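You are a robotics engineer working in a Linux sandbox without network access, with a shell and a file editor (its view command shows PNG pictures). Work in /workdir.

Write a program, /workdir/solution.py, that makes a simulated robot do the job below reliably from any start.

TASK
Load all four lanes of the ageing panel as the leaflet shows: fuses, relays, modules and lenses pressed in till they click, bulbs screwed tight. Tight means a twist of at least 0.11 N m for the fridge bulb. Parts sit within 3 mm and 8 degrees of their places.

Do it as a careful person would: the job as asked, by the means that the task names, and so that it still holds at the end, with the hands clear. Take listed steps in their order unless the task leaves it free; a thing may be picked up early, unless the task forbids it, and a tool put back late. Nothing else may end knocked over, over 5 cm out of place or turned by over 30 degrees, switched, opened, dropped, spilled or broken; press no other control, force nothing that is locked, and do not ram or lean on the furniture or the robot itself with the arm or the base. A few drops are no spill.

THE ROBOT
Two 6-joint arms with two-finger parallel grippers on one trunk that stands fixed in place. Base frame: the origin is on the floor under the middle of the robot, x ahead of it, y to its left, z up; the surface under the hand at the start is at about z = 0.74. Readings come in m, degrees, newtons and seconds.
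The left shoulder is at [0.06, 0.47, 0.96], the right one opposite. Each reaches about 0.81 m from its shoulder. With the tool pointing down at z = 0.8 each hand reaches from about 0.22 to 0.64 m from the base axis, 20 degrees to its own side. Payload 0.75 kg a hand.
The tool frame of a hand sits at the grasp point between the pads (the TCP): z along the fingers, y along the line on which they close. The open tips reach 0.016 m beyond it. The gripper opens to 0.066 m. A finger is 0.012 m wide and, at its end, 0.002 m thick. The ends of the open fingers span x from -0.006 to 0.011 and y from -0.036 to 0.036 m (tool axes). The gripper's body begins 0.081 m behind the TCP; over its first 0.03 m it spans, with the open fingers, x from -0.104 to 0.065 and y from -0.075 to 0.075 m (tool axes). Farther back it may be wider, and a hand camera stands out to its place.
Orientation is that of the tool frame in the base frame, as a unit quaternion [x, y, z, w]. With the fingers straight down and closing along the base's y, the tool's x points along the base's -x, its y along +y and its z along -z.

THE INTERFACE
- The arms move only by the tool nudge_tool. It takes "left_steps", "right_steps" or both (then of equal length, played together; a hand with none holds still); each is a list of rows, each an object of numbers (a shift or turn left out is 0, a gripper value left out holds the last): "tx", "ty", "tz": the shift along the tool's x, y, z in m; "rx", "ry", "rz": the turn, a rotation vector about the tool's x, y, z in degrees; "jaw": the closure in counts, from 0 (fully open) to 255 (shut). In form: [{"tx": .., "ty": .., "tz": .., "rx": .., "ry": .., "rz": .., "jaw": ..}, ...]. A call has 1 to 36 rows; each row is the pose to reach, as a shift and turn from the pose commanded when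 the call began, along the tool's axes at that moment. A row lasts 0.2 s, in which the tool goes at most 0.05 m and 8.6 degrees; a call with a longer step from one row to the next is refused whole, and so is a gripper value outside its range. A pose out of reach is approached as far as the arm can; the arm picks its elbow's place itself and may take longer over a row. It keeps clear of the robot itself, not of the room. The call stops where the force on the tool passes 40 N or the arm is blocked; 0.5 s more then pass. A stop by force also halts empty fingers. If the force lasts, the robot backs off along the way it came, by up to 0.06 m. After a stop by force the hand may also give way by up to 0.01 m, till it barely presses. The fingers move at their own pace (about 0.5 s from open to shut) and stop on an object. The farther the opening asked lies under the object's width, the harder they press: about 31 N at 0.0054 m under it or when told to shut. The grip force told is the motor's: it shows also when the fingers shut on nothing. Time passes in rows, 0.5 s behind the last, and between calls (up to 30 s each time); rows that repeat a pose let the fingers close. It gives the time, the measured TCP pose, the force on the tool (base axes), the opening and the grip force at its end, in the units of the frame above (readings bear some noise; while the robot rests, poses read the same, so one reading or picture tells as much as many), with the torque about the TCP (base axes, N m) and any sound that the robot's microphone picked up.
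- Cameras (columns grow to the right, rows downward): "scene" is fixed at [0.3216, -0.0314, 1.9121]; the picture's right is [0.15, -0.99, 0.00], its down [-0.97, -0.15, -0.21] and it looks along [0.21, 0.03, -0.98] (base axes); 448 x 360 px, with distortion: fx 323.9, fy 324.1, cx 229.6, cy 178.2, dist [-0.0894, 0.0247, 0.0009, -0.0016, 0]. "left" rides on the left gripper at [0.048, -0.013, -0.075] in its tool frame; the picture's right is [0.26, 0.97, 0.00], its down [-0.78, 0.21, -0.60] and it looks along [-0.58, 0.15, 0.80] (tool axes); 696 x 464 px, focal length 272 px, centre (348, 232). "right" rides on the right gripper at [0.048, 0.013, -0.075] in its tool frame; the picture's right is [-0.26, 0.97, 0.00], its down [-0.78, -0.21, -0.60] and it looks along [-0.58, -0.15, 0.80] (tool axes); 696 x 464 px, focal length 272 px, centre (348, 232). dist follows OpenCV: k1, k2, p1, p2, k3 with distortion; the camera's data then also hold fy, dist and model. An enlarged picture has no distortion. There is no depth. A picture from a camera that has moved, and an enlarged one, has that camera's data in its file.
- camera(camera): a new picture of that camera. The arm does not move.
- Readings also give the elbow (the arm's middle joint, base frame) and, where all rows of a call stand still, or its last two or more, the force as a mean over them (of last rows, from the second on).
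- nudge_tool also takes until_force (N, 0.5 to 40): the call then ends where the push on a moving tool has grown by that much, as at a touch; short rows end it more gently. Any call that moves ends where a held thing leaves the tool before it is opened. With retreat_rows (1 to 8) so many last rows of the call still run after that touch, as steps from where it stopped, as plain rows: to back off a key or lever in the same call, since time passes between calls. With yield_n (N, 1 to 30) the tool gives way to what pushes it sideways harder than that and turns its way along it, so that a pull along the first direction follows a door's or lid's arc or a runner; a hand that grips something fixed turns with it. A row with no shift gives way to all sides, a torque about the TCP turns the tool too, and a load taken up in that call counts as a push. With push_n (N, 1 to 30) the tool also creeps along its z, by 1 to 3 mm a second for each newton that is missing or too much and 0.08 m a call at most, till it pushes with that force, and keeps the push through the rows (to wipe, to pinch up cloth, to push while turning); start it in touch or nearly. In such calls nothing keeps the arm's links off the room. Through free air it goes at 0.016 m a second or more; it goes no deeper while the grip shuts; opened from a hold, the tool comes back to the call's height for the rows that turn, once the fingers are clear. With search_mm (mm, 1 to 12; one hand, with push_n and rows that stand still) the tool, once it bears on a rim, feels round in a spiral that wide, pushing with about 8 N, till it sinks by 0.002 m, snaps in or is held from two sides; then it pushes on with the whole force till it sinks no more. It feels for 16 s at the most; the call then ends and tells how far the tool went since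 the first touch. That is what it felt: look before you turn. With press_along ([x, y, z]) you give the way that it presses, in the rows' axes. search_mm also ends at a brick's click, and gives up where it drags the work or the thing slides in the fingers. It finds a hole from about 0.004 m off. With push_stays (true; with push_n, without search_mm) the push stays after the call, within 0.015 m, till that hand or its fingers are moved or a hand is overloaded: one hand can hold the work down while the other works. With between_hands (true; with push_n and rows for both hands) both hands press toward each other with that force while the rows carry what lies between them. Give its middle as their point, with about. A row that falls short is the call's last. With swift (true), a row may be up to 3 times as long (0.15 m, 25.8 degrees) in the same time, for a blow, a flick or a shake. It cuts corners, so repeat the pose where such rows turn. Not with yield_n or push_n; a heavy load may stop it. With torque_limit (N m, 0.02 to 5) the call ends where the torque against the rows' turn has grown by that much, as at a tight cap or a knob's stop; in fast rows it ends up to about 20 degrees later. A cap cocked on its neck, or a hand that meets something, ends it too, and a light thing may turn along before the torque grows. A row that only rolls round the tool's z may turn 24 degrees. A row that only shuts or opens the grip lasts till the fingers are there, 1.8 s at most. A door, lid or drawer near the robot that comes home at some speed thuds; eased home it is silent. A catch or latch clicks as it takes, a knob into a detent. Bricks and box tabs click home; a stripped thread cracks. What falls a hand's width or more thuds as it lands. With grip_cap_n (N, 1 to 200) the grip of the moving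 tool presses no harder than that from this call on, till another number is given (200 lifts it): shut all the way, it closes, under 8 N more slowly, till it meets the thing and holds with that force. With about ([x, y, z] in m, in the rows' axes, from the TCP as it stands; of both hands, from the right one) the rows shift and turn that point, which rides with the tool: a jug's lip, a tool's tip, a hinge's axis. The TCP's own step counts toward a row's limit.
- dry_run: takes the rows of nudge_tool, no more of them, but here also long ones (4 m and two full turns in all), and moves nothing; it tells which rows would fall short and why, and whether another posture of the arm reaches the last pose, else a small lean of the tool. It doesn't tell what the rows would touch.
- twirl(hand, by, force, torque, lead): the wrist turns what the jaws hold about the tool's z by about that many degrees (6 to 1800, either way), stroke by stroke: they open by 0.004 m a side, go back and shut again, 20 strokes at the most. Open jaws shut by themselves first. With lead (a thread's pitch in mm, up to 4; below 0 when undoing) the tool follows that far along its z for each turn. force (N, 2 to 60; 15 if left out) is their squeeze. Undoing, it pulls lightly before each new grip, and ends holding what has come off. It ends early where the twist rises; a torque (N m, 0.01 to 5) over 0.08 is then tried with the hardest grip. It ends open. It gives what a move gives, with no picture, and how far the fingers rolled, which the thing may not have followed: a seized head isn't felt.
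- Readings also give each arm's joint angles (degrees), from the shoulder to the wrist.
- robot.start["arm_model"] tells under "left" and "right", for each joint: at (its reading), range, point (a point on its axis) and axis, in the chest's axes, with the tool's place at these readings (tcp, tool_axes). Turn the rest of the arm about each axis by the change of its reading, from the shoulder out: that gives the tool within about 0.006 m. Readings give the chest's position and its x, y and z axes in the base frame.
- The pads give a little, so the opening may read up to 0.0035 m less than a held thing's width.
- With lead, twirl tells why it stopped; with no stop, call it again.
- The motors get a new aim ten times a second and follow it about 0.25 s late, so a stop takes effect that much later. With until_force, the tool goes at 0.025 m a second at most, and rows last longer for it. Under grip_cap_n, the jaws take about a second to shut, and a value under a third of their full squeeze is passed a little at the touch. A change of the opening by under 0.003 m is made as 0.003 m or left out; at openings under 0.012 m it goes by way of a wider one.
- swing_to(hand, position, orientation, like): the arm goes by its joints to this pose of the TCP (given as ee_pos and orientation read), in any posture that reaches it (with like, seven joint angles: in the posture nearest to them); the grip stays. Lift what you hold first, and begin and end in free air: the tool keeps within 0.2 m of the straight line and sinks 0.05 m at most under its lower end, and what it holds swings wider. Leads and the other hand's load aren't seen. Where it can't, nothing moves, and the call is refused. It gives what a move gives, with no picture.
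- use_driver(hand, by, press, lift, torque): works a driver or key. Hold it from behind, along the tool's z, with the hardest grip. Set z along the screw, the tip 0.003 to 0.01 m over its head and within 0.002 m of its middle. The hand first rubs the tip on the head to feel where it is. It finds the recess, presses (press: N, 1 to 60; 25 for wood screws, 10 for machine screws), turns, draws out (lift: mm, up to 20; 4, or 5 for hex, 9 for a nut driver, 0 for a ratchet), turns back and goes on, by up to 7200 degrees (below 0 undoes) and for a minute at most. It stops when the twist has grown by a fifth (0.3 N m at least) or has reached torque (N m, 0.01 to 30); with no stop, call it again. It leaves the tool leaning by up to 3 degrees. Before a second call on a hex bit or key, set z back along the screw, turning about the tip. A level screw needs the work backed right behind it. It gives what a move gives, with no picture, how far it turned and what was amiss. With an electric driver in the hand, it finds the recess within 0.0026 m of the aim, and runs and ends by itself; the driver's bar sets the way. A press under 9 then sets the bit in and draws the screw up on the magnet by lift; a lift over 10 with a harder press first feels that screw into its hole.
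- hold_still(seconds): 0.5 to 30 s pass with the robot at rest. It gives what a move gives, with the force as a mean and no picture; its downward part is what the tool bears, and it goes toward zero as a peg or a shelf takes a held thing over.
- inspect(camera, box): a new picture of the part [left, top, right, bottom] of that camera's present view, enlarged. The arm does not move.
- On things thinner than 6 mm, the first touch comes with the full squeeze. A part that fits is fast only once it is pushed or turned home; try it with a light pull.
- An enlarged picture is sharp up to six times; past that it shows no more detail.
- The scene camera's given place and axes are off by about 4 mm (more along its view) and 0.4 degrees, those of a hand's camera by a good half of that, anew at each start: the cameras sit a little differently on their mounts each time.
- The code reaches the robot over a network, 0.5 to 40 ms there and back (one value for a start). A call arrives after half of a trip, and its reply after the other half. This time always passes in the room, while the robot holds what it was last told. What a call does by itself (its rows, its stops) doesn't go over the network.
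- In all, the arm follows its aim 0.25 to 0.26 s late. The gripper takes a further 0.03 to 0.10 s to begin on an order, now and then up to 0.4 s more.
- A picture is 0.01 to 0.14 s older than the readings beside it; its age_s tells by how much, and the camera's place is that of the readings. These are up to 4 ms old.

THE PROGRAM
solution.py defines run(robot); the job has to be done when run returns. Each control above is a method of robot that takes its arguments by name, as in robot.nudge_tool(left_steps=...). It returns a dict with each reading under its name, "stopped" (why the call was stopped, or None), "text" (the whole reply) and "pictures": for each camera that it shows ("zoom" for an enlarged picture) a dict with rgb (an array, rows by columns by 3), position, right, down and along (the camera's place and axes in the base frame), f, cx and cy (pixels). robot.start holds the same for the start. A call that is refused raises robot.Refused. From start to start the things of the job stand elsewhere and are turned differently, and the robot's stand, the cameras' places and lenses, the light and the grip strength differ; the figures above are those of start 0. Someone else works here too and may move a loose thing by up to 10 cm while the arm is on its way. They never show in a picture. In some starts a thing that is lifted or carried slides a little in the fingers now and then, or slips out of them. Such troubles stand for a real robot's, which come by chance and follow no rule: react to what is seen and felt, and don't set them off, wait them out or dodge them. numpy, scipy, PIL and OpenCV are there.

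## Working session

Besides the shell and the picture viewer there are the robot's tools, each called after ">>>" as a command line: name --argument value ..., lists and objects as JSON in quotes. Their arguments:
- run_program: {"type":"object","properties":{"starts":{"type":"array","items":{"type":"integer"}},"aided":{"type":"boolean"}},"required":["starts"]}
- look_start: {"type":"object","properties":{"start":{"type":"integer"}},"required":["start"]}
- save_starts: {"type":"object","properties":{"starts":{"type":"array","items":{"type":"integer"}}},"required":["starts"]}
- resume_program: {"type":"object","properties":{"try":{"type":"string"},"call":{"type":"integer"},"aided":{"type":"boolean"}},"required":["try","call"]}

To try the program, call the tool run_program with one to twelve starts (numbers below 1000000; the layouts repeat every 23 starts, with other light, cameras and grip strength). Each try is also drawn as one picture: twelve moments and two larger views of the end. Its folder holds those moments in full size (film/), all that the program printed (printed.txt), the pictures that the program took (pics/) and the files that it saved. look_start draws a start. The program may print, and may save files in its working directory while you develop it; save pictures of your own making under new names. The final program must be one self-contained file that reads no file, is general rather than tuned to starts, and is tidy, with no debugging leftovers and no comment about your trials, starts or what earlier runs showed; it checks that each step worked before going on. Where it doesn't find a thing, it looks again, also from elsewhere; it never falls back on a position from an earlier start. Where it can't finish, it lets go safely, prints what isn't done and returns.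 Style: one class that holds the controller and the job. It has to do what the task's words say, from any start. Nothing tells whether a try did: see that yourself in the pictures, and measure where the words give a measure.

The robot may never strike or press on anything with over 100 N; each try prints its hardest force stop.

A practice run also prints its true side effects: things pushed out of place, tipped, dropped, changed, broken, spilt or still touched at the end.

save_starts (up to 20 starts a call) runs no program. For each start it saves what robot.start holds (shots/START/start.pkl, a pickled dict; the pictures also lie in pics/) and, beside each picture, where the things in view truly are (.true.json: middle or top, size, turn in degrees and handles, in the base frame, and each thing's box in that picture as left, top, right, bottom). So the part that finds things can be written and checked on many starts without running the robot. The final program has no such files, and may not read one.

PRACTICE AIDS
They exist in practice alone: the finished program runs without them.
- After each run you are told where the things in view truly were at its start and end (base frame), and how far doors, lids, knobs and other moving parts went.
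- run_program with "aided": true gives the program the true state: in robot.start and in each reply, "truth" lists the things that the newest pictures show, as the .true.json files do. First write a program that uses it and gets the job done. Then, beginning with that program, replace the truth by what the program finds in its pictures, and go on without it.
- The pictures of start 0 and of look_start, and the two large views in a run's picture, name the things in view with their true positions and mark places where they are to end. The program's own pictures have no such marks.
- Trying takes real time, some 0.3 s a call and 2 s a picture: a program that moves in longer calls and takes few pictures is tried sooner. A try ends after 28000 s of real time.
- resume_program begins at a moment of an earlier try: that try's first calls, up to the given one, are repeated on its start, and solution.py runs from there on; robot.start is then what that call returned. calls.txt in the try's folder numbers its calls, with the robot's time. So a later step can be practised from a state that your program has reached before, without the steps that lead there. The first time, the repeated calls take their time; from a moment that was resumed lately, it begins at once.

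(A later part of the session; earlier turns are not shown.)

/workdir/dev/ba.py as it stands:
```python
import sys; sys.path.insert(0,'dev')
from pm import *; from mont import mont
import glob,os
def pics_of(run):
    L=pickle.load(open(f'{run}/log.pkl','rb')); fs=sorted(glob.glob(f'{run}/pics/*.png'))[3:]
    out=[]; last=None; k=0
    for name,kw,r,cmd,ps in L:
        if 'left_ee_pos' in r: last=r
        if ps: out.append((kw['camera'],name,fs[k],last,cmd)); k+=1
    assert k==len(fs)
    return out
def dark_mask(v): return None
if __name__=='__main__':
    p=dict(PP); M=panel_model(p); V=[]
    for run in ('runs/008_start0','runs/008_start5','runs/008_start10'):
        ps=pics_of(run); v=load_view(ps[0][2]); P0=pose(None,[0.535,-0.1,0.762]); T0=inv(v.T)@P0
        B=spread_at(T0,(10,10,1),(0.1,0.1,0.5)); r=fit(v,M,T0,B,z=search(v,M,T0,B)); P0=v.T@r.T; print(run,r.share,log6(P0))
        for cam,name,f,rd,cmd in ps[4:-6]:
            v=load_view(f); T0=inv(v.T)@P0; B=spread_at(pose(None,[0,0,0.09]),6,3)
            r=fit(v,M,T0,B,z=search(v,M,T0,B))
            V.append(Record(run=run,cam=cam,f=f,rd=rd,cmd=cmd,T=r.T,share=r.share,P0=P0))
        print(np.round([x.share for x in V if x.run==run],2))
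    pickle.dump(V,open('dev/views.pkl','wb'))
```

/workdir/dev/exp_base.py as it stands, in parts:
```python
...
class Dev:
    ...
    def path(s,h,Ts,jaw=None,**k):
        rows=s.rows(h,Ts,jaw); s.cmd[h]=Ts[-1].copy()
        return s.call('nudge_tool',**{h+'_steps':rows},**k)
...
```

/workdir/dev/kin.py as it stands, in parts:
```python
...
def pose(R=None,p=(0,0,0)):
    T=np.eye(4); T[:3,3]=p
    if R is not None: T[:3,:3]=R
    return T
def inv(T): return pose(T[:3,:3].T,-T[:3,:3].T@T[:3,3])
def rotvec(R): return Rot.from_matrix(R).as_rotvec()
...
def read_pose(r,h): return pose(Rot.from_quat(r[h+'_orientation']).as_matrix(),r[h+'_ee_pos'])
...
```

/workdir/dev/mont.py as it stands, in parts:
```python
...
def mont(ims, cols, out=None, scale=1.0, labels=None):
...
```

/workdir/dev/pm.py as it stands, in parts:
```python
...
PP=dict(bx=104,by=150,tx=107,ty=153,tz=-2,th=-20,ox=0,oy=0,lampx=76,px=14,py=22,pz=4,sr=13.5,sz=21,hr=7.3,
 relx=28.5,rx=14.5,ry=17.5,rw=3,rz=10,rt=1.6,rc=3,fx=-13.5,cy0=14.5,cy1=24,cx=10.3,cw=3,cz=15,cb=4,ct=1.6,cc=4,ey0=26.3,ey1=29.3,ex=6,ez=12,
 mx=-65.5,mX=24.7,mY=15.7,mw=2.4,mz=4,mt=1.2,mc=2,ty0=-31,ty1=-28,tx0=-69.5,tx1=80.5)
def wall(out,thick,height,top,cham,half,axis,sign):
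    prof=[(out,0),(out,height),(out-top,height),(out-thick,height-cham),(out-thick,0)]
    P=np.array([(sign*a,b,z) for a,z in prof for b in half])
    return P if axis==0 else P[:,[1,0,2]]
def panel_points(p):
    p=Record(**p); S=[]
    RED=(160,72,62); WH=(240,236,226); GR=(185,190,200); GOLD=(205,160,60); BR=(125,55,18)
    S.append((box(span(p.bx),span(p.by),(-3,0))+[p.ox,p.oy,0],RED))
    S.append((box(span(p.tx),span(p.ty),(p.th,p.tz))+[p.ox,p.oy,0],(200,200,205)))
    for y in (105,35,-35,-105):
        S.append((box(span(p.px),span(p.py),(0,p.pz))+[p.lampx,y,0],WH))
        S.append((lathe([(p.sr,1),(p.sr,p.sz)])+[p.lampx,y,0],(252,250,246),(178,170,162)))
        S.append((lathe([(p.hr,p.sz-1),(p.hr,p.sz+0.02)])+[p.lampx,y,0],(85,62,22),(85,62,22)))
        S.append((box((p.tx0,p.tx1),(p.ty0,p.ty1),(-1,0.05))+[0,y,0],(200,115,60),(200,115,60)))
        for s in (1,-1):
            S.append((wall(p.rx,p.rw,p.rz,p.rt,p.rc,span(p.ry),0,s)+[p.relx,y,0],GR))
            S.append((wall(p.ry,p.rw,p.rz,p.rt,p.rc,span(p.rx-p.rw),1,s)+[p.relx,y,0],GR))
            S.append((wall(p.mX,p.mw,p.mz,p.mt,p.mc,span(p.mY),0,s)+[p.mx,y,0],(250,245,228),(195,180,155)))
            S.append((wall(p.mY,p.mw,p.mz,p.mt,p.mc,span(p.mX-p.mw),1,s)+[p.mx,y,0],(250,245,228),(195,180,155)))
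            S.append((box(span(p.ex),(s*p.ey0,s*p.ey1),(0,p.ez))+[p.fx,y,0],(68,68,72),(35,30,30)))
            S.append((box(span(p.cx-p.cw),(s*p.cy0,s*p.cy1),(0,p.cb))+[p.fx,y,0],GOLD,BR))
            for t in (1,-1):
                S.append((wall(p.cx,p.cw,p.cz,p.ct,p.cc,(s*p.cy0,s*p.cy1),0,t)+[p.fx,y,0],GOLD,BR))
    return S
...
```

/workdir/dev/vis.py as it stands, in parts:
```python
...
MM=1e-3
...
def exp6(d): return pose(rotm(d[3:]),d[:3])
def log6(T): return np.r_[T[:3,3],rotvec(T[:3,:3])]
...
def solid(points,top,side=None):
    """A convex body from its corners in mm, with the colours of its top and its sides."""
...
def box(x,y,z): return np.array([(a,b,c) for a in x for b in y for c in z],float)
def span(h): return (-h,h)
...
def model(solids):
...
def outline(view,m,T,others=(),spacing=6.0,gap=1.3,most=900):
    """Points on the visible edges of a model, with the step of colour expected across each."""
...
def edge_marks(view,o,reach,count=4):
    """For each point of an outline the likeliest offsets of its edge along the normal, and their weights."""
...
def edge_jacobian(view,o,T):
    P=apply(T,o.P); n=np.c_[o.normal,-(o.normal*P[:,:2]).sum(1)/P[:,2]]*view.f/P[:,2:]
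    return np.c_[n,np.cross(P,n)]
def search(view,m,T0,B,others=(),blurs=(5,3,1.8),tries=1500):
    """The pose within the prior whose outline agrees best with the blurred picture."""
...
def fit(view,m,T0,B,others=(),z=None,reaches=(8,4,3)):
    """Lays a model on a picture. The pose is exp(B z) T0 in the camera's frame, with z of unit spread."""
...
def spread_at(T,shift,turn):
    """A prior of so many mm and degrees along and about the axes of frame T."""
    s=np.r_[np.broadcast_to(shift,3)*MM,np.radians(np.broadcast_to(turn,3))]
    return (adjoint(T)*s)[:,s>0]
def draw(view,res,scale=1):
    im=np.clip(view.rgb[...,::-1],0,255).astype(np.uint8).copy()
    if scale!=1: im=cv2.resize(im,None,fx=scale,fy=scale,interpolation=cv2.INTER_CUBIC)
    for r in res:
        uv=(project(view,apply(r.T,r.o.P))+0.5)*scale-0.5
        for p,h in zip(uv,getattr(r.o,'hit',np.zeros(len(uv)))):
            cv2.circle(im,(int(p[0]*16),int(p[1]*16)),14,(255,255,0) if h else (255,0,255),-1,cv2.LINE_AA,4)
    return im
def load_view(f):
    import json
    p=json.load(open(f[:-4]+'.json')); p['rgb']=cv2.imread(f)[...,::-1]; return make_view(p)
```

View /workdir/v/a.png

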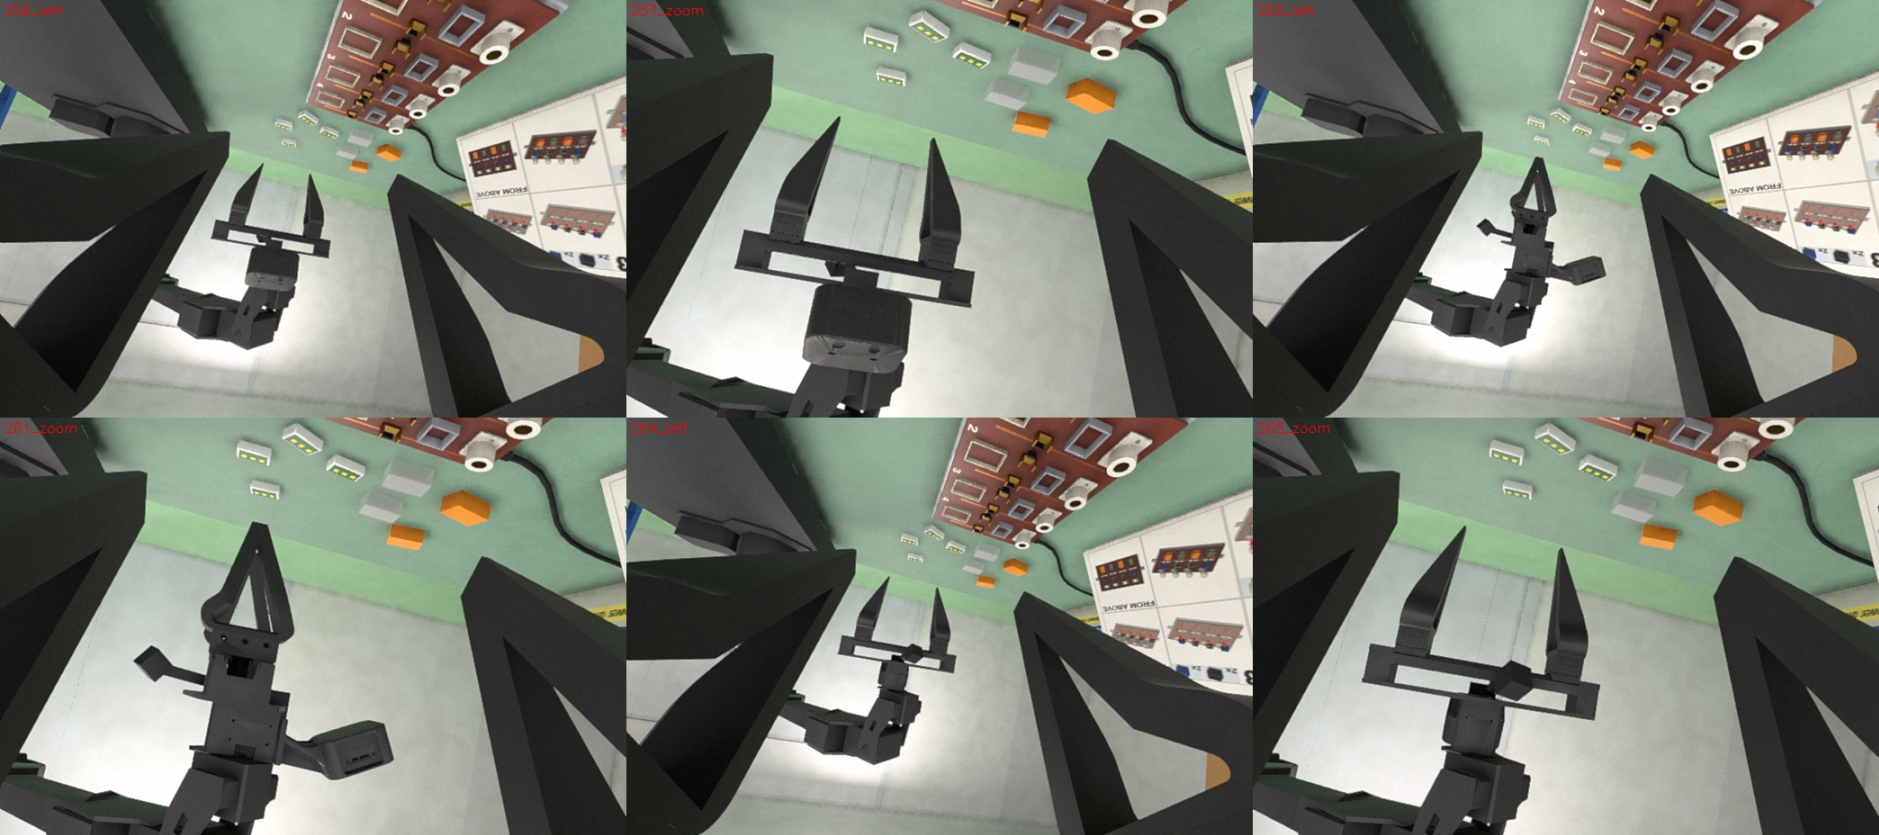

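```bash
cd /workdir; cat > dev/ba2.py <<'E'
import sys; sys.path.insert(0,'dev')
from pm import *; from mont import mont
def refine(points_fn,p,free,V,iters=5,others=lambda x:(),prior=None,reach=(5,3)):
    for it in range(iters):
        S=points_fn(p); M=model([solid(*s) for s in S]); off=np.cumsum([0]+[len(s[0]) for s in S]); base=np.vstack([s[0] for s in S])
        D=[]
        for k in free:
            q=dict(p); q[k]+=0.01; D.append((np.vstack([s[0] for s in points_fn(q)])-base)/0.01*MM)
        D=np.array(D); H=np.eye(len(free))*4; g=np.zeros(len(free)); sh=[]
        for x in V:
            v=load_view(x.f); B=prior(x) if prior else spread_at(pose(None,[0,0,0.09]),3,1.5)
            r=fit(v,M,x.T,B,others(x),reaches=reach); x.T=r.T; x.share=r.share; x.info=r.info; sh.append(r.share)
            if r.share<0.3: continue
            o=outline(v,M,r.T,others(x),spacing=3); at,w=edge_marks(v,o,6); width=2.0 if it<iters-2 else 0.8
            w=w*np.exp(-0.5*(at/width)**2); w/=w.sum(1,keepdims=True)+0.15; W=w.sum(1); res=(w*at).sum(1)/(W+1e-9)
            J=edge_jacobian(v,o,r.T); dP=D[:,off[o.own[:,0]]+o.own[:,1]]*(1-o.t)[:,None]+D[:,off[o.own[:,0]]+o.own[:,2]]*o.t[:,None]
            K=np.einsum('kni,ni->nk',dP,J[:,:3]@r.T[:3,:3]); J=J@B
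            A=np.linalg.inv(J.T@(J*W[:,None])+1e-3*np.eye(J.shape[1])); C=K.T@(J*W[:,None])
            H+=K.T@(K*W[:,None])-C@A@C.T; g+=K.T@(W*res)-C@A@J.T@(W*res)
        dp=np.linalg.solve(H,g)
        for k,d in zip(free,dp): p[k]+=d*(1.3 if it<iters-2 else 1)
        print(it,np.mean(sh).round(3),np.abs(dp).max().round(2),free[np.abs(dp).argmax()])
    print({k:round(float(v),2) for k,v in p.items()})
    return p
if __name__=='__main__':
    V=pickle.load(open('dev/views.pkl','rb')); p=dict(PP); p.update(sz=24)
    free=[k for k in p if k not in('lampx',)]
    p=refine(panel_points,p,free,V[::2],8); p=refine(panel_points,p,free,V,2)
    pickle.dump(V,open('dev/views2.pkl','wb')); pickle.dump(p,open('dev/pp.pkl','wb'))
E
python3 dev/ba2.py
```

```text
0 0.549 2.36 sz
1 0.681 1.2 tz
2 0.695 0.84 th
3 0.695 0.46 th
4 0.693 0.24 th
5 0.693 0.22 rc
6 0.691 0.35 mc
7 0.692 0.11 th
{'bx': 103.03, 'by': 149.72, 'tx': 107.17, 'ty': 155.01, 'tz': -5.73, 'th': -25.23, 'ox': -1.1, 'oy': 0.04, 'lampx': 76.0, 'px': 13.88, 'py': 21.98, 'pz': 1.91, 'sr': 13.56, 'sz': 21.04, 'hr': 7.08, 'relx': 27.72, 'rx': 14.54, 'ry': 17.56, 'rw': 3.34, 'rz': 8.92, 'rt': 2.4, 'rc': 2.33, 'fx': -14.21, 'cy0': 14.46, 'cy1': 23.55, 'cx': 10.39, 'cw': 2.92, 'cz': 13.77, 'cb': 3.77, 'ct': 1.66, 'cc': 2.8, 'ey0': 26.37, 'ey1': 29.11, 'ex': 5.71, 'ez': 8.45, 'mx': -66.19, 'mX': 24.71, 'mY': 15.71, 'mw': 2.26, 'mz': 5.2, 'mt': 1.69, 'mc': 1.62, 'ty0': -31.07, 'ty1': -27.92, 'tx0': -70.02, 'tx1': 79.6}
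0 0.684 0.07 th
1 0.684 0.1 rc
{'bx': 103.04, 'by': 149.71, 'tx': 107.19, 'ty': 155.03, 'tz': -5.69, 'th': -25.33, 'ox': -1.04, 'oy': 0.02, 'lampx': 76.0, 'px': 13.87, 'py': 21.98, 'pz': 1.97, 'sr': 13.55, 'sz': 21.06, 'hr': 7.12, 'relx': 27.75, 'rx': 14.53, 'ry': 17.57, 'rw': 3.33, 'rz': 8.9, 'rt': 2.41, 'rc': 2.43, 'fx': -14.16, 'cy0': 14.46, 'cy1': 23.55, 'cx': 10.39, 'cw': 2.9, 'cz': 13.78, 'cb': 3.79, 'ct': 1.63, 'cc': 2.84, 'ey0': 26.4, 'ey1': 29.12, 'ex': 5.72, 'ez': 8.47, 'mx': -66.14, 'mX': 24.71, 'mY': 15.71, 'mw': 2.26, 'mz': 5.25, 'mt': 1.63, 'mc': 1.63, 'ty0': -31.07, 'ty1': -27.92, 'tx0': -70.0, 'tx1': 79.67}
```

```bash
cd /workdir; cat > dev/t6.py <<'E'
import sys; sys.path.insert(0,'dev')
from ba import *
ims=[]
for run in ('runs/008_start0','runs/008_start5','runs/008_start10'):
  ps=pics_of(run)
  for cam in ('right','left'):
    X=[];S=[]
    for c,name,f,rd,cmd in ps[4:-6]:
        if c==cam: v=load_view(f); X.append(log6(inv(read_pose(rd,c))@v.T)); S.append(v.rgb)
    X=np.array(X); print(run,cam,X.mean(0),X.std(0))
    if run.endswith('t0'): ims.append(np.clip(np.median(S,0)[...,::-1]*2.2,0,255).astype(np.uint8))
mont(ims,2,'v/a.png',1.4)
E
python3 dev/t6.py
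```

```text
runs/008_start0 right [ 0.0476  0.0132 -0.0753 -0.4489 -0.5815  1.7593] [0.0003 0.0002 0.0002 0.0011 0.001  0.0007]
runs/008_start0 left [ 0.0481 -0.0135 -0.0755 -0.5441 -0.4175  1.2636] [0.0005 0.0005 0.0003 0.0011 0.0013 0.0006]
runs/008_start5 right [ 0.0481  0.0128 -0.0755 -0.449  -0.5834  1.7585] [0.0003 0.0005 0.0002 0.0011 0.0011 0.0007]
runs/008_start5 left [ 0.0468 -0.0132 -0.0748 -0.545  -0.4184  1.2646] [0.0004 0.0006 0.0003 0.0008 0.001  0.0008]
runs/008_start10 right [ 0.0478  0.0131 -0.0753 -0.4499 -0.579   1.7602] [0.0003 0.0002 0.0002 0.0025 0.0015 0.0011]
runs/008_start10 left [ 0.0478 -0.0135 -0.0754 -0.5419 -0.4147  1.264 ] [0.0005 0.0003 0.0003 0.0016 0.001  0.0015]
```

View /workdir/v/a.png

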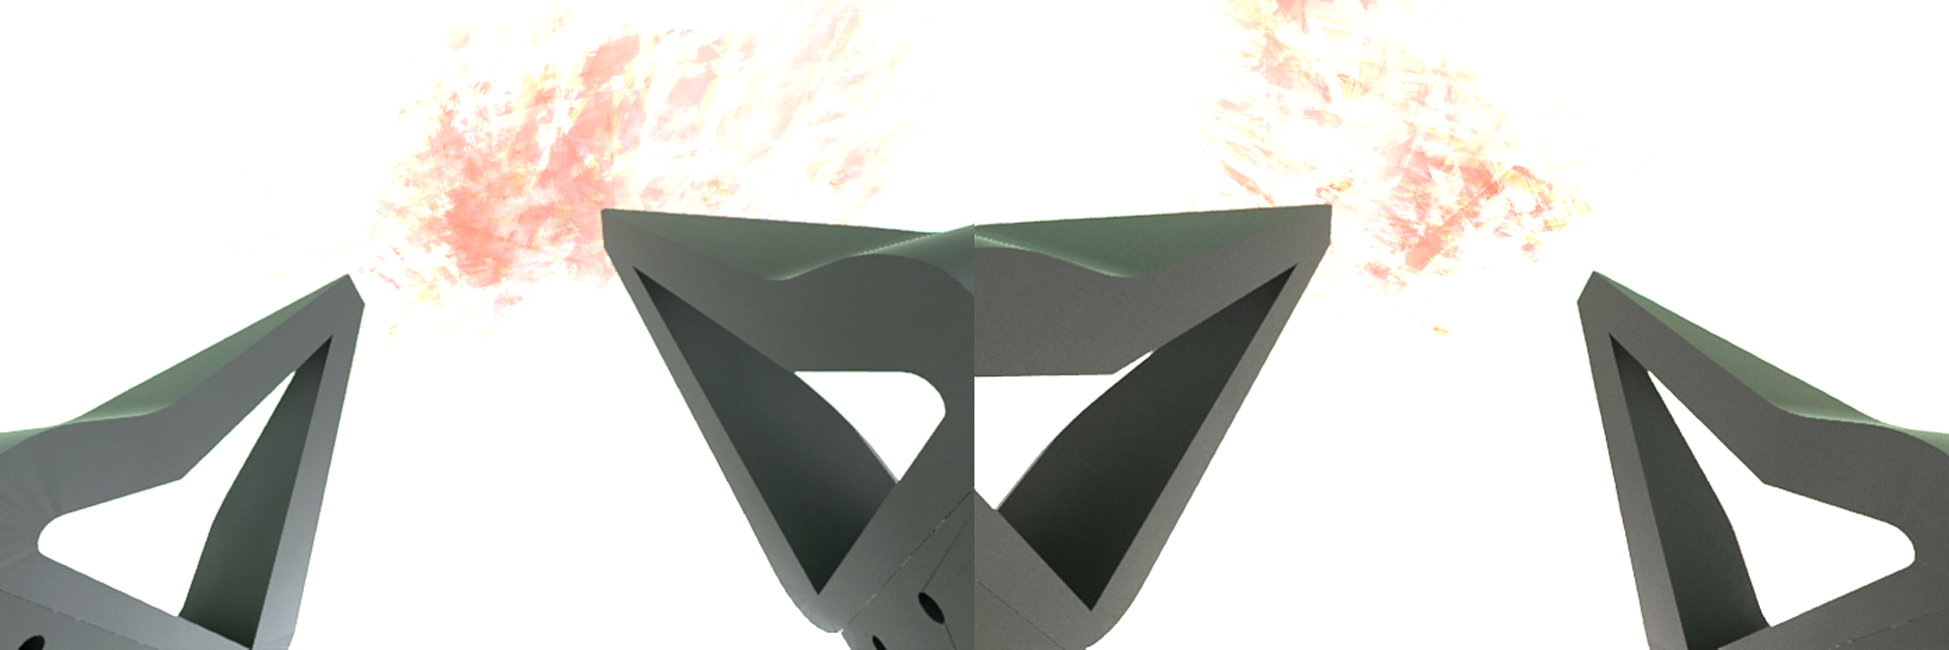

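```bash
cd /workdir; cat > dev/t7.py <<'E'
import sys; sys.path.insert(0,'dev')
from vis import *
def bp(X,pts,y):
    uv=(np.array(pts,float)+0.5)/1.4-0.5; r=np.c_[(uv-[347.5,231.5])/272.3,np.ones(len(uv))]@X[:3,:3].T
    return (X[:3,3]+r*((y-X[1,3])/r[:,1])[:,None])[:,[0,2]].round(4).T*1e3
X=exp6(np.array([0.0476,0.0132,-0.0753,-0.4489,-0.5815,1.7593]))
print(bp(X,[(348,274),(364,303),(332,334),(292,635),(160,411),(181,479),(252,648),(60,427)],-0.033))
print(bp(X,[(602,210),(603,245),(634,266),(785,592),(770,279),(795,372),(818,594),(880,253)],0.033))
X=exp6(np.array([ 0.0481,-0.0135,-0.0755,-0.5441,-0.4175,1.2636])); o=np.array([974,0])
print(bp(X,np.array([(1331,206),(1330,244),(1297,263),(1130,612),(1150,275),(1112,374),(1091,610)])-o,-0.033))
print(bp(X,np.array([(1593,271),(1577,302),(1609,333),(1646,640),(1795,411),(1764,483)])-o,0.033))
E
python3 dev/t7.py; python3 -c "
import cv2,numpy as np
a=cv2.imread('runs/008_start0/pics/261_zoom.png')[90:420,120:460]; b=cv2.imread('runs/008_start0/pics/265_zoom.png')[90:420,100:440]
c=cv2.imread('runs/007_start0/pics/053_left.png')[50:290,100:340]
cv2.imwrite('v/b.png',np.hstack([cv2.resize(np.clip(np.hstack([a,b])*1.6,0,255).astype(np.uint8),None,fx=2,fy=2,interpolation=cv2.INTER_CUBIC),cv2.resize(c,(660,660),interpolation=cv2.INTER_CUBIC)]))"
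```

```text
[[ 10.6   1.4   6.2 -13.7  23.6  16.2  -6.4  29.7]
 [ 10.2  10.3  -9.1 -57.3 -45.3 -49.6 -60.4 -52.3]]
[[  6.3  -5.    4.   -9.3  25.   18.7  -1.6  32. ]
 [ 20.8  23.4  -5.4 -58.8 -46.1 -51.5 -61.4 -54.8]]
[[ 13.6   3.9  10.9  -2.9  27.9  22.8   4.5]
 [  5.1   6.4 -16.  -62.5 -49.5 -55.4 -64.5]]
[[  9.9  -0.1   5.1 -16.   24.7  16.1]
 [ 14.   13.7  -6.9 -57.4 -45.9 -50. ]]
```

View /workdir/v/b.png

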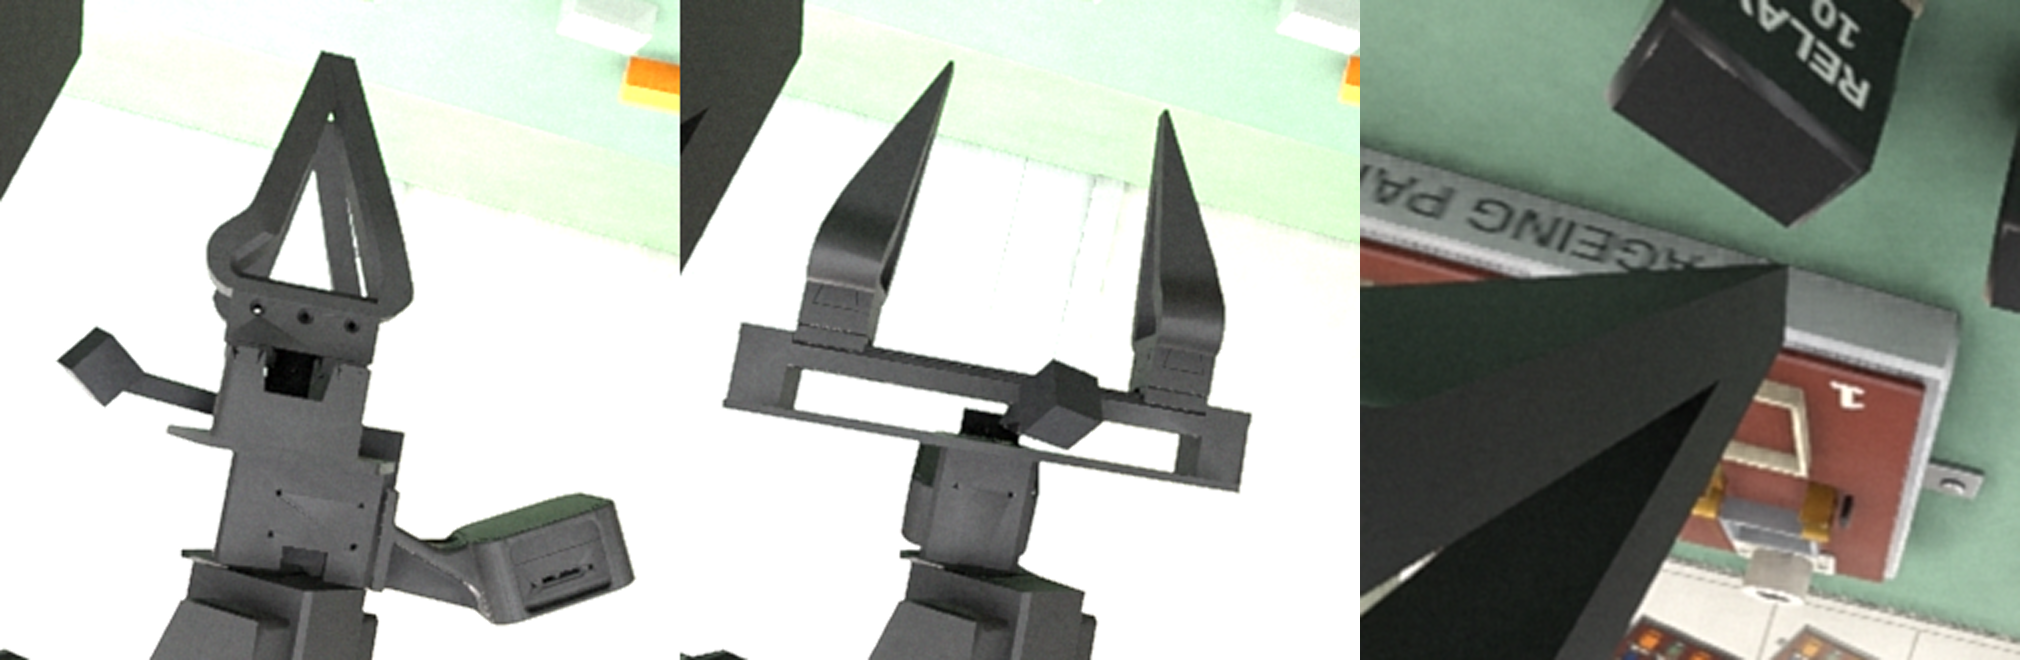

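```bash
cd /workdir; python3 - <<'E'
import re
s=open('dev/pm.py').read()
s=s.replace("S.append((box(span(p.tx),span(p.ty),(p.th,p.tz))+[p.ox,p.oy,0],(200,200,205)))","S.append((np.vstack([box(span(p.tx),span(p.ty),(p.th,p.tz-p.tb)),box(span(p.tx-p.tb),span(p.ty-p.tb),(p.tz,))]),(200,200,205),(125,130,135)))")
s=s.replace("(-3,0))+[p.ox,p.oy,0],RED","(p.tz,0)),RED")
s=s[:s.index('PP=')]+"""PP={'bx': 103.04, 'by': 149.71, 'tx': 108, 'ty': 155.03, 'tz': -3,'tb':2.5, 'th': -25, 'lampx': 77.0, 'px': 13.87, 'py': 21.98, 'pz': 1.97, 'sr': 13.55, 'sz': 21.06, 'hr': 7.12, 'relx': 28.8, 'rx': 14.53, 'ry': 17.57, 'rw': 3.1, 'rz': 8.9, 'rt': 1.8, 'rc': 2.43, 'fx': -13.1, 'cy0': 14.46, 'cy1': 23.55, 'cx': 10.39, 'cw': 2.9, 'cz': 13.78, 'cb': 3.79, 'ct': 1.63, 'cc': 2.84, 'ey0': 26.4, 'ey1': 29.12, 'ex': 5.72, 'ez': 8.47, 'mx': -65.1, 'mX': 24.71, 'mY': 15.71, 'mw': 2.26, 'mz': 5.25, 'mt': 1.63, 'mc': 1.63, 'ty0': -31.07, 'ty1': -27.92, 'tx0': -69.0, 'tx1': 80.7}
"""+s[s.index('def wall'):]
s+='''
FP=dict(x0=-1,x1=9,zt=15,t0=1.5,x2=-14,x3=24.5,t1=19,zm=-35,lean=0,x4=33,gap=0)
def finger_points(p,width=66.1):
    p=Record(**p); S=[]
    far=lambda z:p.x0+(p.x2-p.x0)*(p.zt-z)/(p.zt+58); near=lambda z:p.x1+(p.x3-p.x1)*(p.zt-z)/(p.zt+45)
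    for s in (1,-1):
        a=[(x,y+p.lean*(p.zt-z)/60,z) for z,t in ((p.zt,p.t0),(p.zm,p.t1),(-58,p.t1)) for x in (far(z),near(z)) for y in (0,t)]
        b=[(x,y+p.lean*(p.zt-z)/60,z) for x,z in ((-10,-58),(-10,-70),(near(-45),-45),(p.x4,-53),(p.x4,-62),(22,-70)) for y in (0,p.t1)]
        for P in (a,b): S.append(((np.array(P)+[0,width/2+p.gap,0])*[1,s,1],(38,40,40),(38,40,40)))
    return S
def finger_model(p,width): return model([solid(*s) for s in finger_points(p,width)])
'''
open('dev/pm.py','w').write(s)
E
cat > dev/ba3.py <<'E'
import sys; sys.path.insert(0,'dev')
from ba2 import *
MOUNT={'right':exp6(np.array([0.048,0.013,-0.0753,-0.449,-0.5815,1.7595])),'left':exp6(np.array([0.048,-0.013,-0.0753,-0.544,-0.417,1.264]))}
if __name__=='__main__':
    V=[]; p=dict(FP); M=finger_model(p,66.1)
    for i in range(40):
        for c in MOUNT:
            f=f'shots/{i}/pics/000_{c}.png'; v=load_view(f); T0=inv(MOUNT[c]); B=spread_at(np.eye(4),1.5,0.15)
            r=fit(v,M,T0,B,z=search(v,M,T0,B,blurs=(3,1.8),tries=500)); V.append(Record(f=f,T=r.T,c=c))
    free=['x0','t0','x2','x3','t1','zm','lean','x4','gap']
    for k in range(4):
        for x in V:
            T0=inv(MOUNT[x.c]); B=spread_at(np.eye(4),1.5,0.15); z=np.linalg.solve(B,log6(x.T@inv(T0))); x.T=fit(load_view(x.f),finger_model(p,66.1),T0,B,z=z).T
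        p=refine(finger_points,p,free,V,3,prior=lambda x:spread_at(np.eye(4),1.5,0))
    for c in MOUNT:
        E=np.array([np.r_[inv(x.T)[:3,3]-MOUNT[c][:3,3],rotvec(inv(x.T)[:3,:3]@MOUNT[c][:3,:3].T)] for x in V if x.c==c])*[1e3,1e3,1e3,57.3,57.3,57.3]
        print(c,E.mean(0),E.std(0))
    M=finger_model(p,66.1); ims=[]
    for x in V[:4]:
        v=load_view(x.f); v.rgb=v.rgb*1.5; ims.append(draw(v,[fit(v,M,x.T,spread_at(np.eye(4),0.5,0))]))
    mont(ims,2,'v/a.png')
E
python3 dev/ba3.py
```

```text
0 0.534 1.92 zm
1 0.606 0.58 zm
2 0.612 0.57 zm
{'x0': -0.7, 'x1': 9.0, 'zt': 15.0, 't0': 0.37, 'x2': -14.72, 'x3': 22.98, 't1': 20.23, 'zm': -38.64, 'lean': 0.31, 'x4': 32.41, 'gap': -0.34}
0 0.627 2.51 zm
1 0.642 0.45 x2
2 0.641 0.34 t0
{'x0': -0.8, 'x1': 9.0, 'zt': 15.0, 't0': -0.01, 'x2': -15.33, 'x3': 23.04, 't1': 19.64, 'zm': -42.07, 'lean': 0.5, 'x4': 32.2, 'gap': -0.23}
0 0.647 1.26 t1
1 0.647 0.41 x2
2 0.646 0.24 x2
{'x0': -0.67, 'x1': 9.0, 'zt': 15.0, 't0': -0.18, 'x2': -15.75, 'x3': 23.31, 't1': 18.34, 'zm': -42.63, 'lean': 0.58, 'x4': 32.17, 'gap': -0.02}
0 0.65 0.9 t1
1 0.65 0.43 x2
2 0.648 0.23 x2
{'x0': -0.39, 'x1': 9.0, 'zt': 15.0, 't0': -0.31, 'x2': -15.99, 'x3': 23.47, 't1': 17.49, 'zm': -42.91, 'lean': 0.73, 'x4': 32.1, 'gap': 0.01}
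right [-0.0208 -2.3737  0.3375 -0.3659 -0.2547 -0.1256] [1.4262 1.4225 1.5073 0.1703 0.1673 0.1348]
left [-0.0316  1.7921  0.1311  0.5631 -0.2949  0.1   ] [1.4807 1.2101 1.5147 0.1886 0.1662 0.1355]
```

View /workdir/v/a.png

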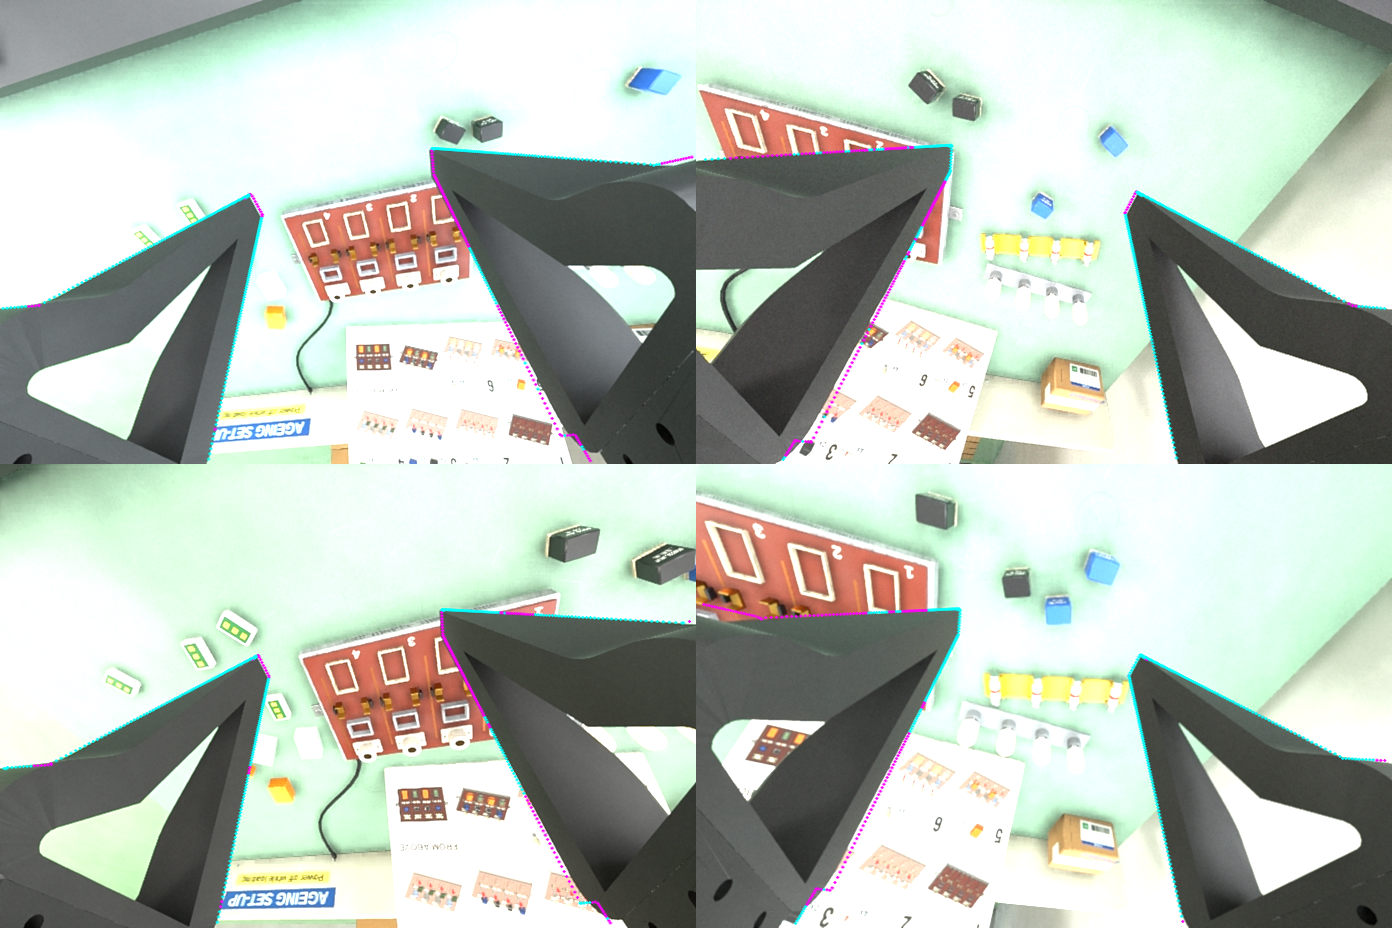

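```bash
cd /workdir; python3 - <<'E'
s=open('dev/pm.py').read()
s=s[:s.index('FP=')]+'''
FP=dict(x0=-1,x1=9,zt=15,zu=15,t0=1.0,x2=-14,x3=24.5,t1=19,zm=-38,lean=0,x4=33,gap=0,tw=0,ax=0,az=0,yo=0)
def finger_points(p,width=66.1):
    p=Record(**p); S=[]
    far=lambda z:p.x0+(p.x2-p.x0)*(p.zu-z)/(p.zu+58); near=lambda z:p.x1+(p.x3-p.x1)*(p.zt-z)/(p.zt+45)
    for s in (1,-1):
        a=[(x,y,z) for x,z,t in ((p.x0,p.zu,p.t0),(p.x1,p.zt,p.t0),(far(p.zm),p.zm,p.t1),(near(p.zm),p.zm,p.t1),(far(-58),-58,p.t1),(near(-58),-58,p.t1)) for y in (0,t)]
        b=[(x,y,z) for x,z in ((0,-58),(0,-70),(near(-45),-45),(p.x4,-53),(p.x4,-62),(22,-70)) for y in (0,p.t1)]
        for P in (a,b):
            P=np.array(P); P[:,1]+=p.lean*(15-P[:,2])/60+p.tw*(P[:,0]-4)/20
            S.append(((P+[s*p.ax,width/2+p.gap,s*p.az])*[1,s,1]+[0,p.yo,0],(38,40,40),(38,40,40)))
    return S
def finger_model(p,width): return model([solid(*s) for s in finger_points(p,width)])
'''
open('dev/pm.py','w').write(s)
E
cat > dev/ba3.py <<'E'
import sys; sys.path.insert(0,'dev')
from ba2 import *
MOUNT={'right':exp6(np.array([0.048,0.013,-0.0753,-0.449,-0.5815,1.7595])),'left':exp6(np.array([0.048,-0.013,-0.0753,-0.544,-0.417,1.264]))}
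def refine2(points_fn,p,free,V,iters,width=2.0,damp=1.0):
    for it in range(iters):
        H=np.eye(len(free))*damp; g=np.zeros(len(free)); sh=[]; cache={}
        for x in V:
            if x.arg not in cache:
                S=points_fn(p,*x.arg); M=model([solid(*s) for s in S]); off=np.cumsum([0]+[len(s[0]) for s in S]); base=np.vstack([s[0] for s in S]); D=[]
                for k in free:
                    q=dict(p); q[k]+=0.01; D.append((np.vstack([s[0] for s in points_fn(q,*x.arg)])-base)/0.01*MM)
                cache[x.arg]=M,off,np.array(D)
            M,off,D=cache[x.arg]; v=x.v or load_view(x.f); oth=getattr(x,'others',())
            r=fit(v,M,x.T0,x.B,oth,z=x.z,reaches=(6,3)); x.T=r.T; x.z=r.z; x.share=r.share; sh.append(r.share)
            if r.share<0.25: continue
            o=outline(v,M,r.T,oth,spacing=3); at,w=edge_marks(v,o,8)
            w=w*np.exp(-0.5*(at/width)**2); w/=w.sum(1,keepdims=True)+0.15; W=w.sum(1); res=(w*at).sum(1)/(W+1e-9); W=W*min(1,60/len(W))/0.13
            J=edge_jacobian(v,o,r.T); dP=D[:,off[o.own[:,0]]+o.own[:,1]]*(1-o.t)[:,None]+D[:,off[o.own[:,0]]+o.own[:,2]]*o.t[:,None]
            K=np.einsum('kni,ni->nk',dP,J[:,:3]@r.T[:3,:3]); J=J@x.B
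            A=np.linalg.inv(J.T@(J*W[:,None])+np.eye(J.shape[1])); C=K.T@(J*W[:,None])
            H+=K.T@(K*W[:,None])-C@A@C.T; g+=K.T@(W*res)-C@A@(J.T@(W*res)-r.z)
        dp=np.linalg.solve(H,g)
        for k,d in zip(free,dp): p[k]+=d
    print(np.mean(sh).round(3),np.abs(dp).max().round(2),free[np.abs(dp).argmax()],{k:round(float(v),2) for k,v in p.items()})
    return p
if __name__=='__main__':
    V=[]; p=dict(FP); M=finger_model(p,66.1)
    for i in range(40):
        for c in MOUNT:
            f=f'shots/{i}/pics/000_{c}.png'; v=load_view(f); T0=inv(MOUNT[c]); B=spread_at(MOUNT[c]@inv(MOUNT[c]),1.5,0.15)
            V.append(Record(f=f,v=None,T0=T0,B=B,z=search(v,M,T0,B,blurs=(3,1.8),tries=500),c=c,arg=(66.1,)))
    for w in (4,3,2,1): p=refine2(finger_points,p,list(p),V,3,w)
    for c in MOUNT:
        E=np.array([np.r_[inv(x.T)[:3,3]-MOUNT[c][:3,3],rotvec(inv(x.T)[:3,:3]@MOUNT[c][:3,:3].T)] for x in V if x.c==c])*[1e3,1e3,1e3,57.3,57.3,57.3]
        print(c,E.mean(0),E.std(0))
    pickle.dump(p,open('dev/fp.pkl','wb'))
    ims=[]; T=None
    for f,w in (('058',66.1),('060',49),('062',33.1),('065',15.9)):
        v=load_view(f'runs/007_start0/pics/{f}_left.png'); M=finger_model(p,w); r=fit(v,M,V[1].T,spread_at(np.eye(4),1,0)); print(w,r.z,r.share); v.rgb=v.rgb*1.5; ims.append(draw(v,[r]))
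    mont(ims,2,'v/a.png')
E
python3 dev/ba3.py
```

```text
0.719 4.27 zu {'x0': 8.55, 'x1': 17.03, 'zt': 1.0, 'zu': 0.36, 't0': 0.26, 'x2': -10.32, 'x3': 26.23, 't1': 14.96, 'zm': -43.94, 'lean': 5.83, 'x4': 33.77, 'gap': -7.7, 'tw': 0.81, 'ax': 0.02, 'az': -0.32, 'yo': 0.2}
0.755 0.63 zu {'x0': 10.3, 'x1': 17.95, 'zt': -2.91, 'zu': -3.49, 't0': 0.93, 'x2': -9.89, 'x3': 26.0, 't1': 14.68, 'zm': -45.47, 'lean': 7.64, 'x4': 33.45, 'gap': -10.4, 'tw': 1.08, 'ax': 0.09, 'az': -0.3, 'yo': 0.18}
0.758 0.06 t1 {'x0': 10.41, 'x1': 17.94, 'zt': -2.62, 'zu': -3.34, 't0': 1.05, 'x2': -9.82, 'x3': 26.29, 't1': 14.02, 'zm': -45.69, 'lean': 7.7, 'x4': 33.71, 'gap': -10.39, 'tw': 1.18, 'ax': 0.12, 'az': -0.29, 'yo': 0.19}
0.758 0.17 zt {'x0': 10.32, 'x1': 17.91, 'zt': -1.73, 'zu': -2.56, 't0': 0.73, 'x2': -9.77, 'x3': 26.68, 't1': 13.31, 'zm': -45.9, 'lean': 7.52, 'x4': 34.05, 'gap': -9.95, 'tw': 1.32, 'ax': 0.14, 'az': -0.31, 'yo': 0.19}
right [ 0.4086 -3.0027  2.1609  0.1064  0.0334  0.098 ] [1.2747 1.3034 1.483  0.113  0.1429 0.1216]
left [ 0.4075  3.016   1.8853 -0.073   0.0407 -0.1348] [1.2644 1.0751 1.303  0.0701 0.1233 0.1071]
66.1 [-0.0187  0.077   0.038 ] 0.6720554272517321
49 [ 0.9483  0.4207 -3.4795] 0.37772397094430993
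33.1 [-0.5797 -0.1364 -4.026 ] 0.33665835411471323
15.9 [ 0.2983  0.259  -0.7217] 0.0979381443298969
```

```bash
cd /workdir; cat > dev/ba4.py <<'E'
import sys; sys.path.insert(0,'dev')
from ba3 import *
p=pickle.load(open('dev/fp.pkl','rb')); c='left'; T0=inv(MOUNT[c])
v=load_view('runs/007_start0/pics/058_left.png'); T=fit(v,finger_model(p,66.1),T0,spread_at(np.eye(4),2,0.0),z=search(v,finger_model(p,66.1),T0,spread_at(np.eye(4),2,0))).T
cam=inv(T)[:3,3]*1e3; print(cam)
S0=finger_points(p,66.1)
views=[(load_view(f'runs/007_start0/pics/{f}_left.png'),w) for f,w in (('060',49),('062',33.1),('065',15.9))]
for k in (1.0,1.1,1.15,1.2,1.25,1.3,1.35,1.4):
    out=[]
    for v,w in views:
        S=[((P-cam)*k+cam+[0,np.sign(P[:,1].mean())*(w-66.1)/2,0],a,b) for P,a,b in S0]
        r=fit(v,model([solid(*s) for s in S]),T,spread_at(np.eye(4),0.01,0),reaches=(3,)); out.append(r.share)
    print(k,np.round(out,2),((S0[0][0][[0,2]]-cam)*k+cam).round(1).tolist(),((S0[2][0][[0,2]]-cam)*k+cam).round(1).tolist())
E
python3 dev/ba4.py
```

```text
[ 47.1702  -9.1437 -70.9075]
1.0 [0.07 0.08 0.08] [[10.5, 25.9, -2.9], [18.1, 26.3, -2.0]] [[10.2, -25.5, -2.2], [17.8, -25.9, -1.4]]
1.1 [0.19 0.12 0.09] [[6.8, 29.4, 3.9], [15.1, 29.8, 4.8]] [[6.5, -27.2, 4.6], [14.8, -27.6, 5.5]]
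1.15 [0.27 0.14 0.1 ] [[5.0, 31.2, 7.3], [13.7, 31.6, 8.3]] [[4.6, -28.0, 8.1], [13.4, -28.4, 9.0]]
1.2 [0.3  0.24 0.1 ] [[3.1, 32.9, 10.7], [12.2, 33.4, 11.7]] [[2.8, -28.8, 11.5], [11.9, -29.3, 12.5]]
1.25 [0.68 0.39 0.27] [[1.3, 34.7, 14.1], [10.8, 35.2, 15.2]] [[0.9, -29.6, 14.9], [10.4, -30.1, 15.9]]
1.3 [0.7  0.63 0.67] [[-0.5, 36.4, 17.5], [9.3, 36.9, 18.6]] [[-0.9, -30.4, 18.4], [8.9, -30.9, 19.4]]
1.35 [0.55 0.27 0.17] [[-2.4, 38.2, 20.9], [7.9, 38.7, 22.1]] [[-2.8, -31.3, 21.8], [7.5, -31.8, 22.9]]
1.4 [0.3  0.1  0.11] [[-4.2, 39.9, 24.3], [6.4, 40.5, 25.5]] [[-4.6, -32.1, 25.2], [6.0, -32.6, 26.4]]
```

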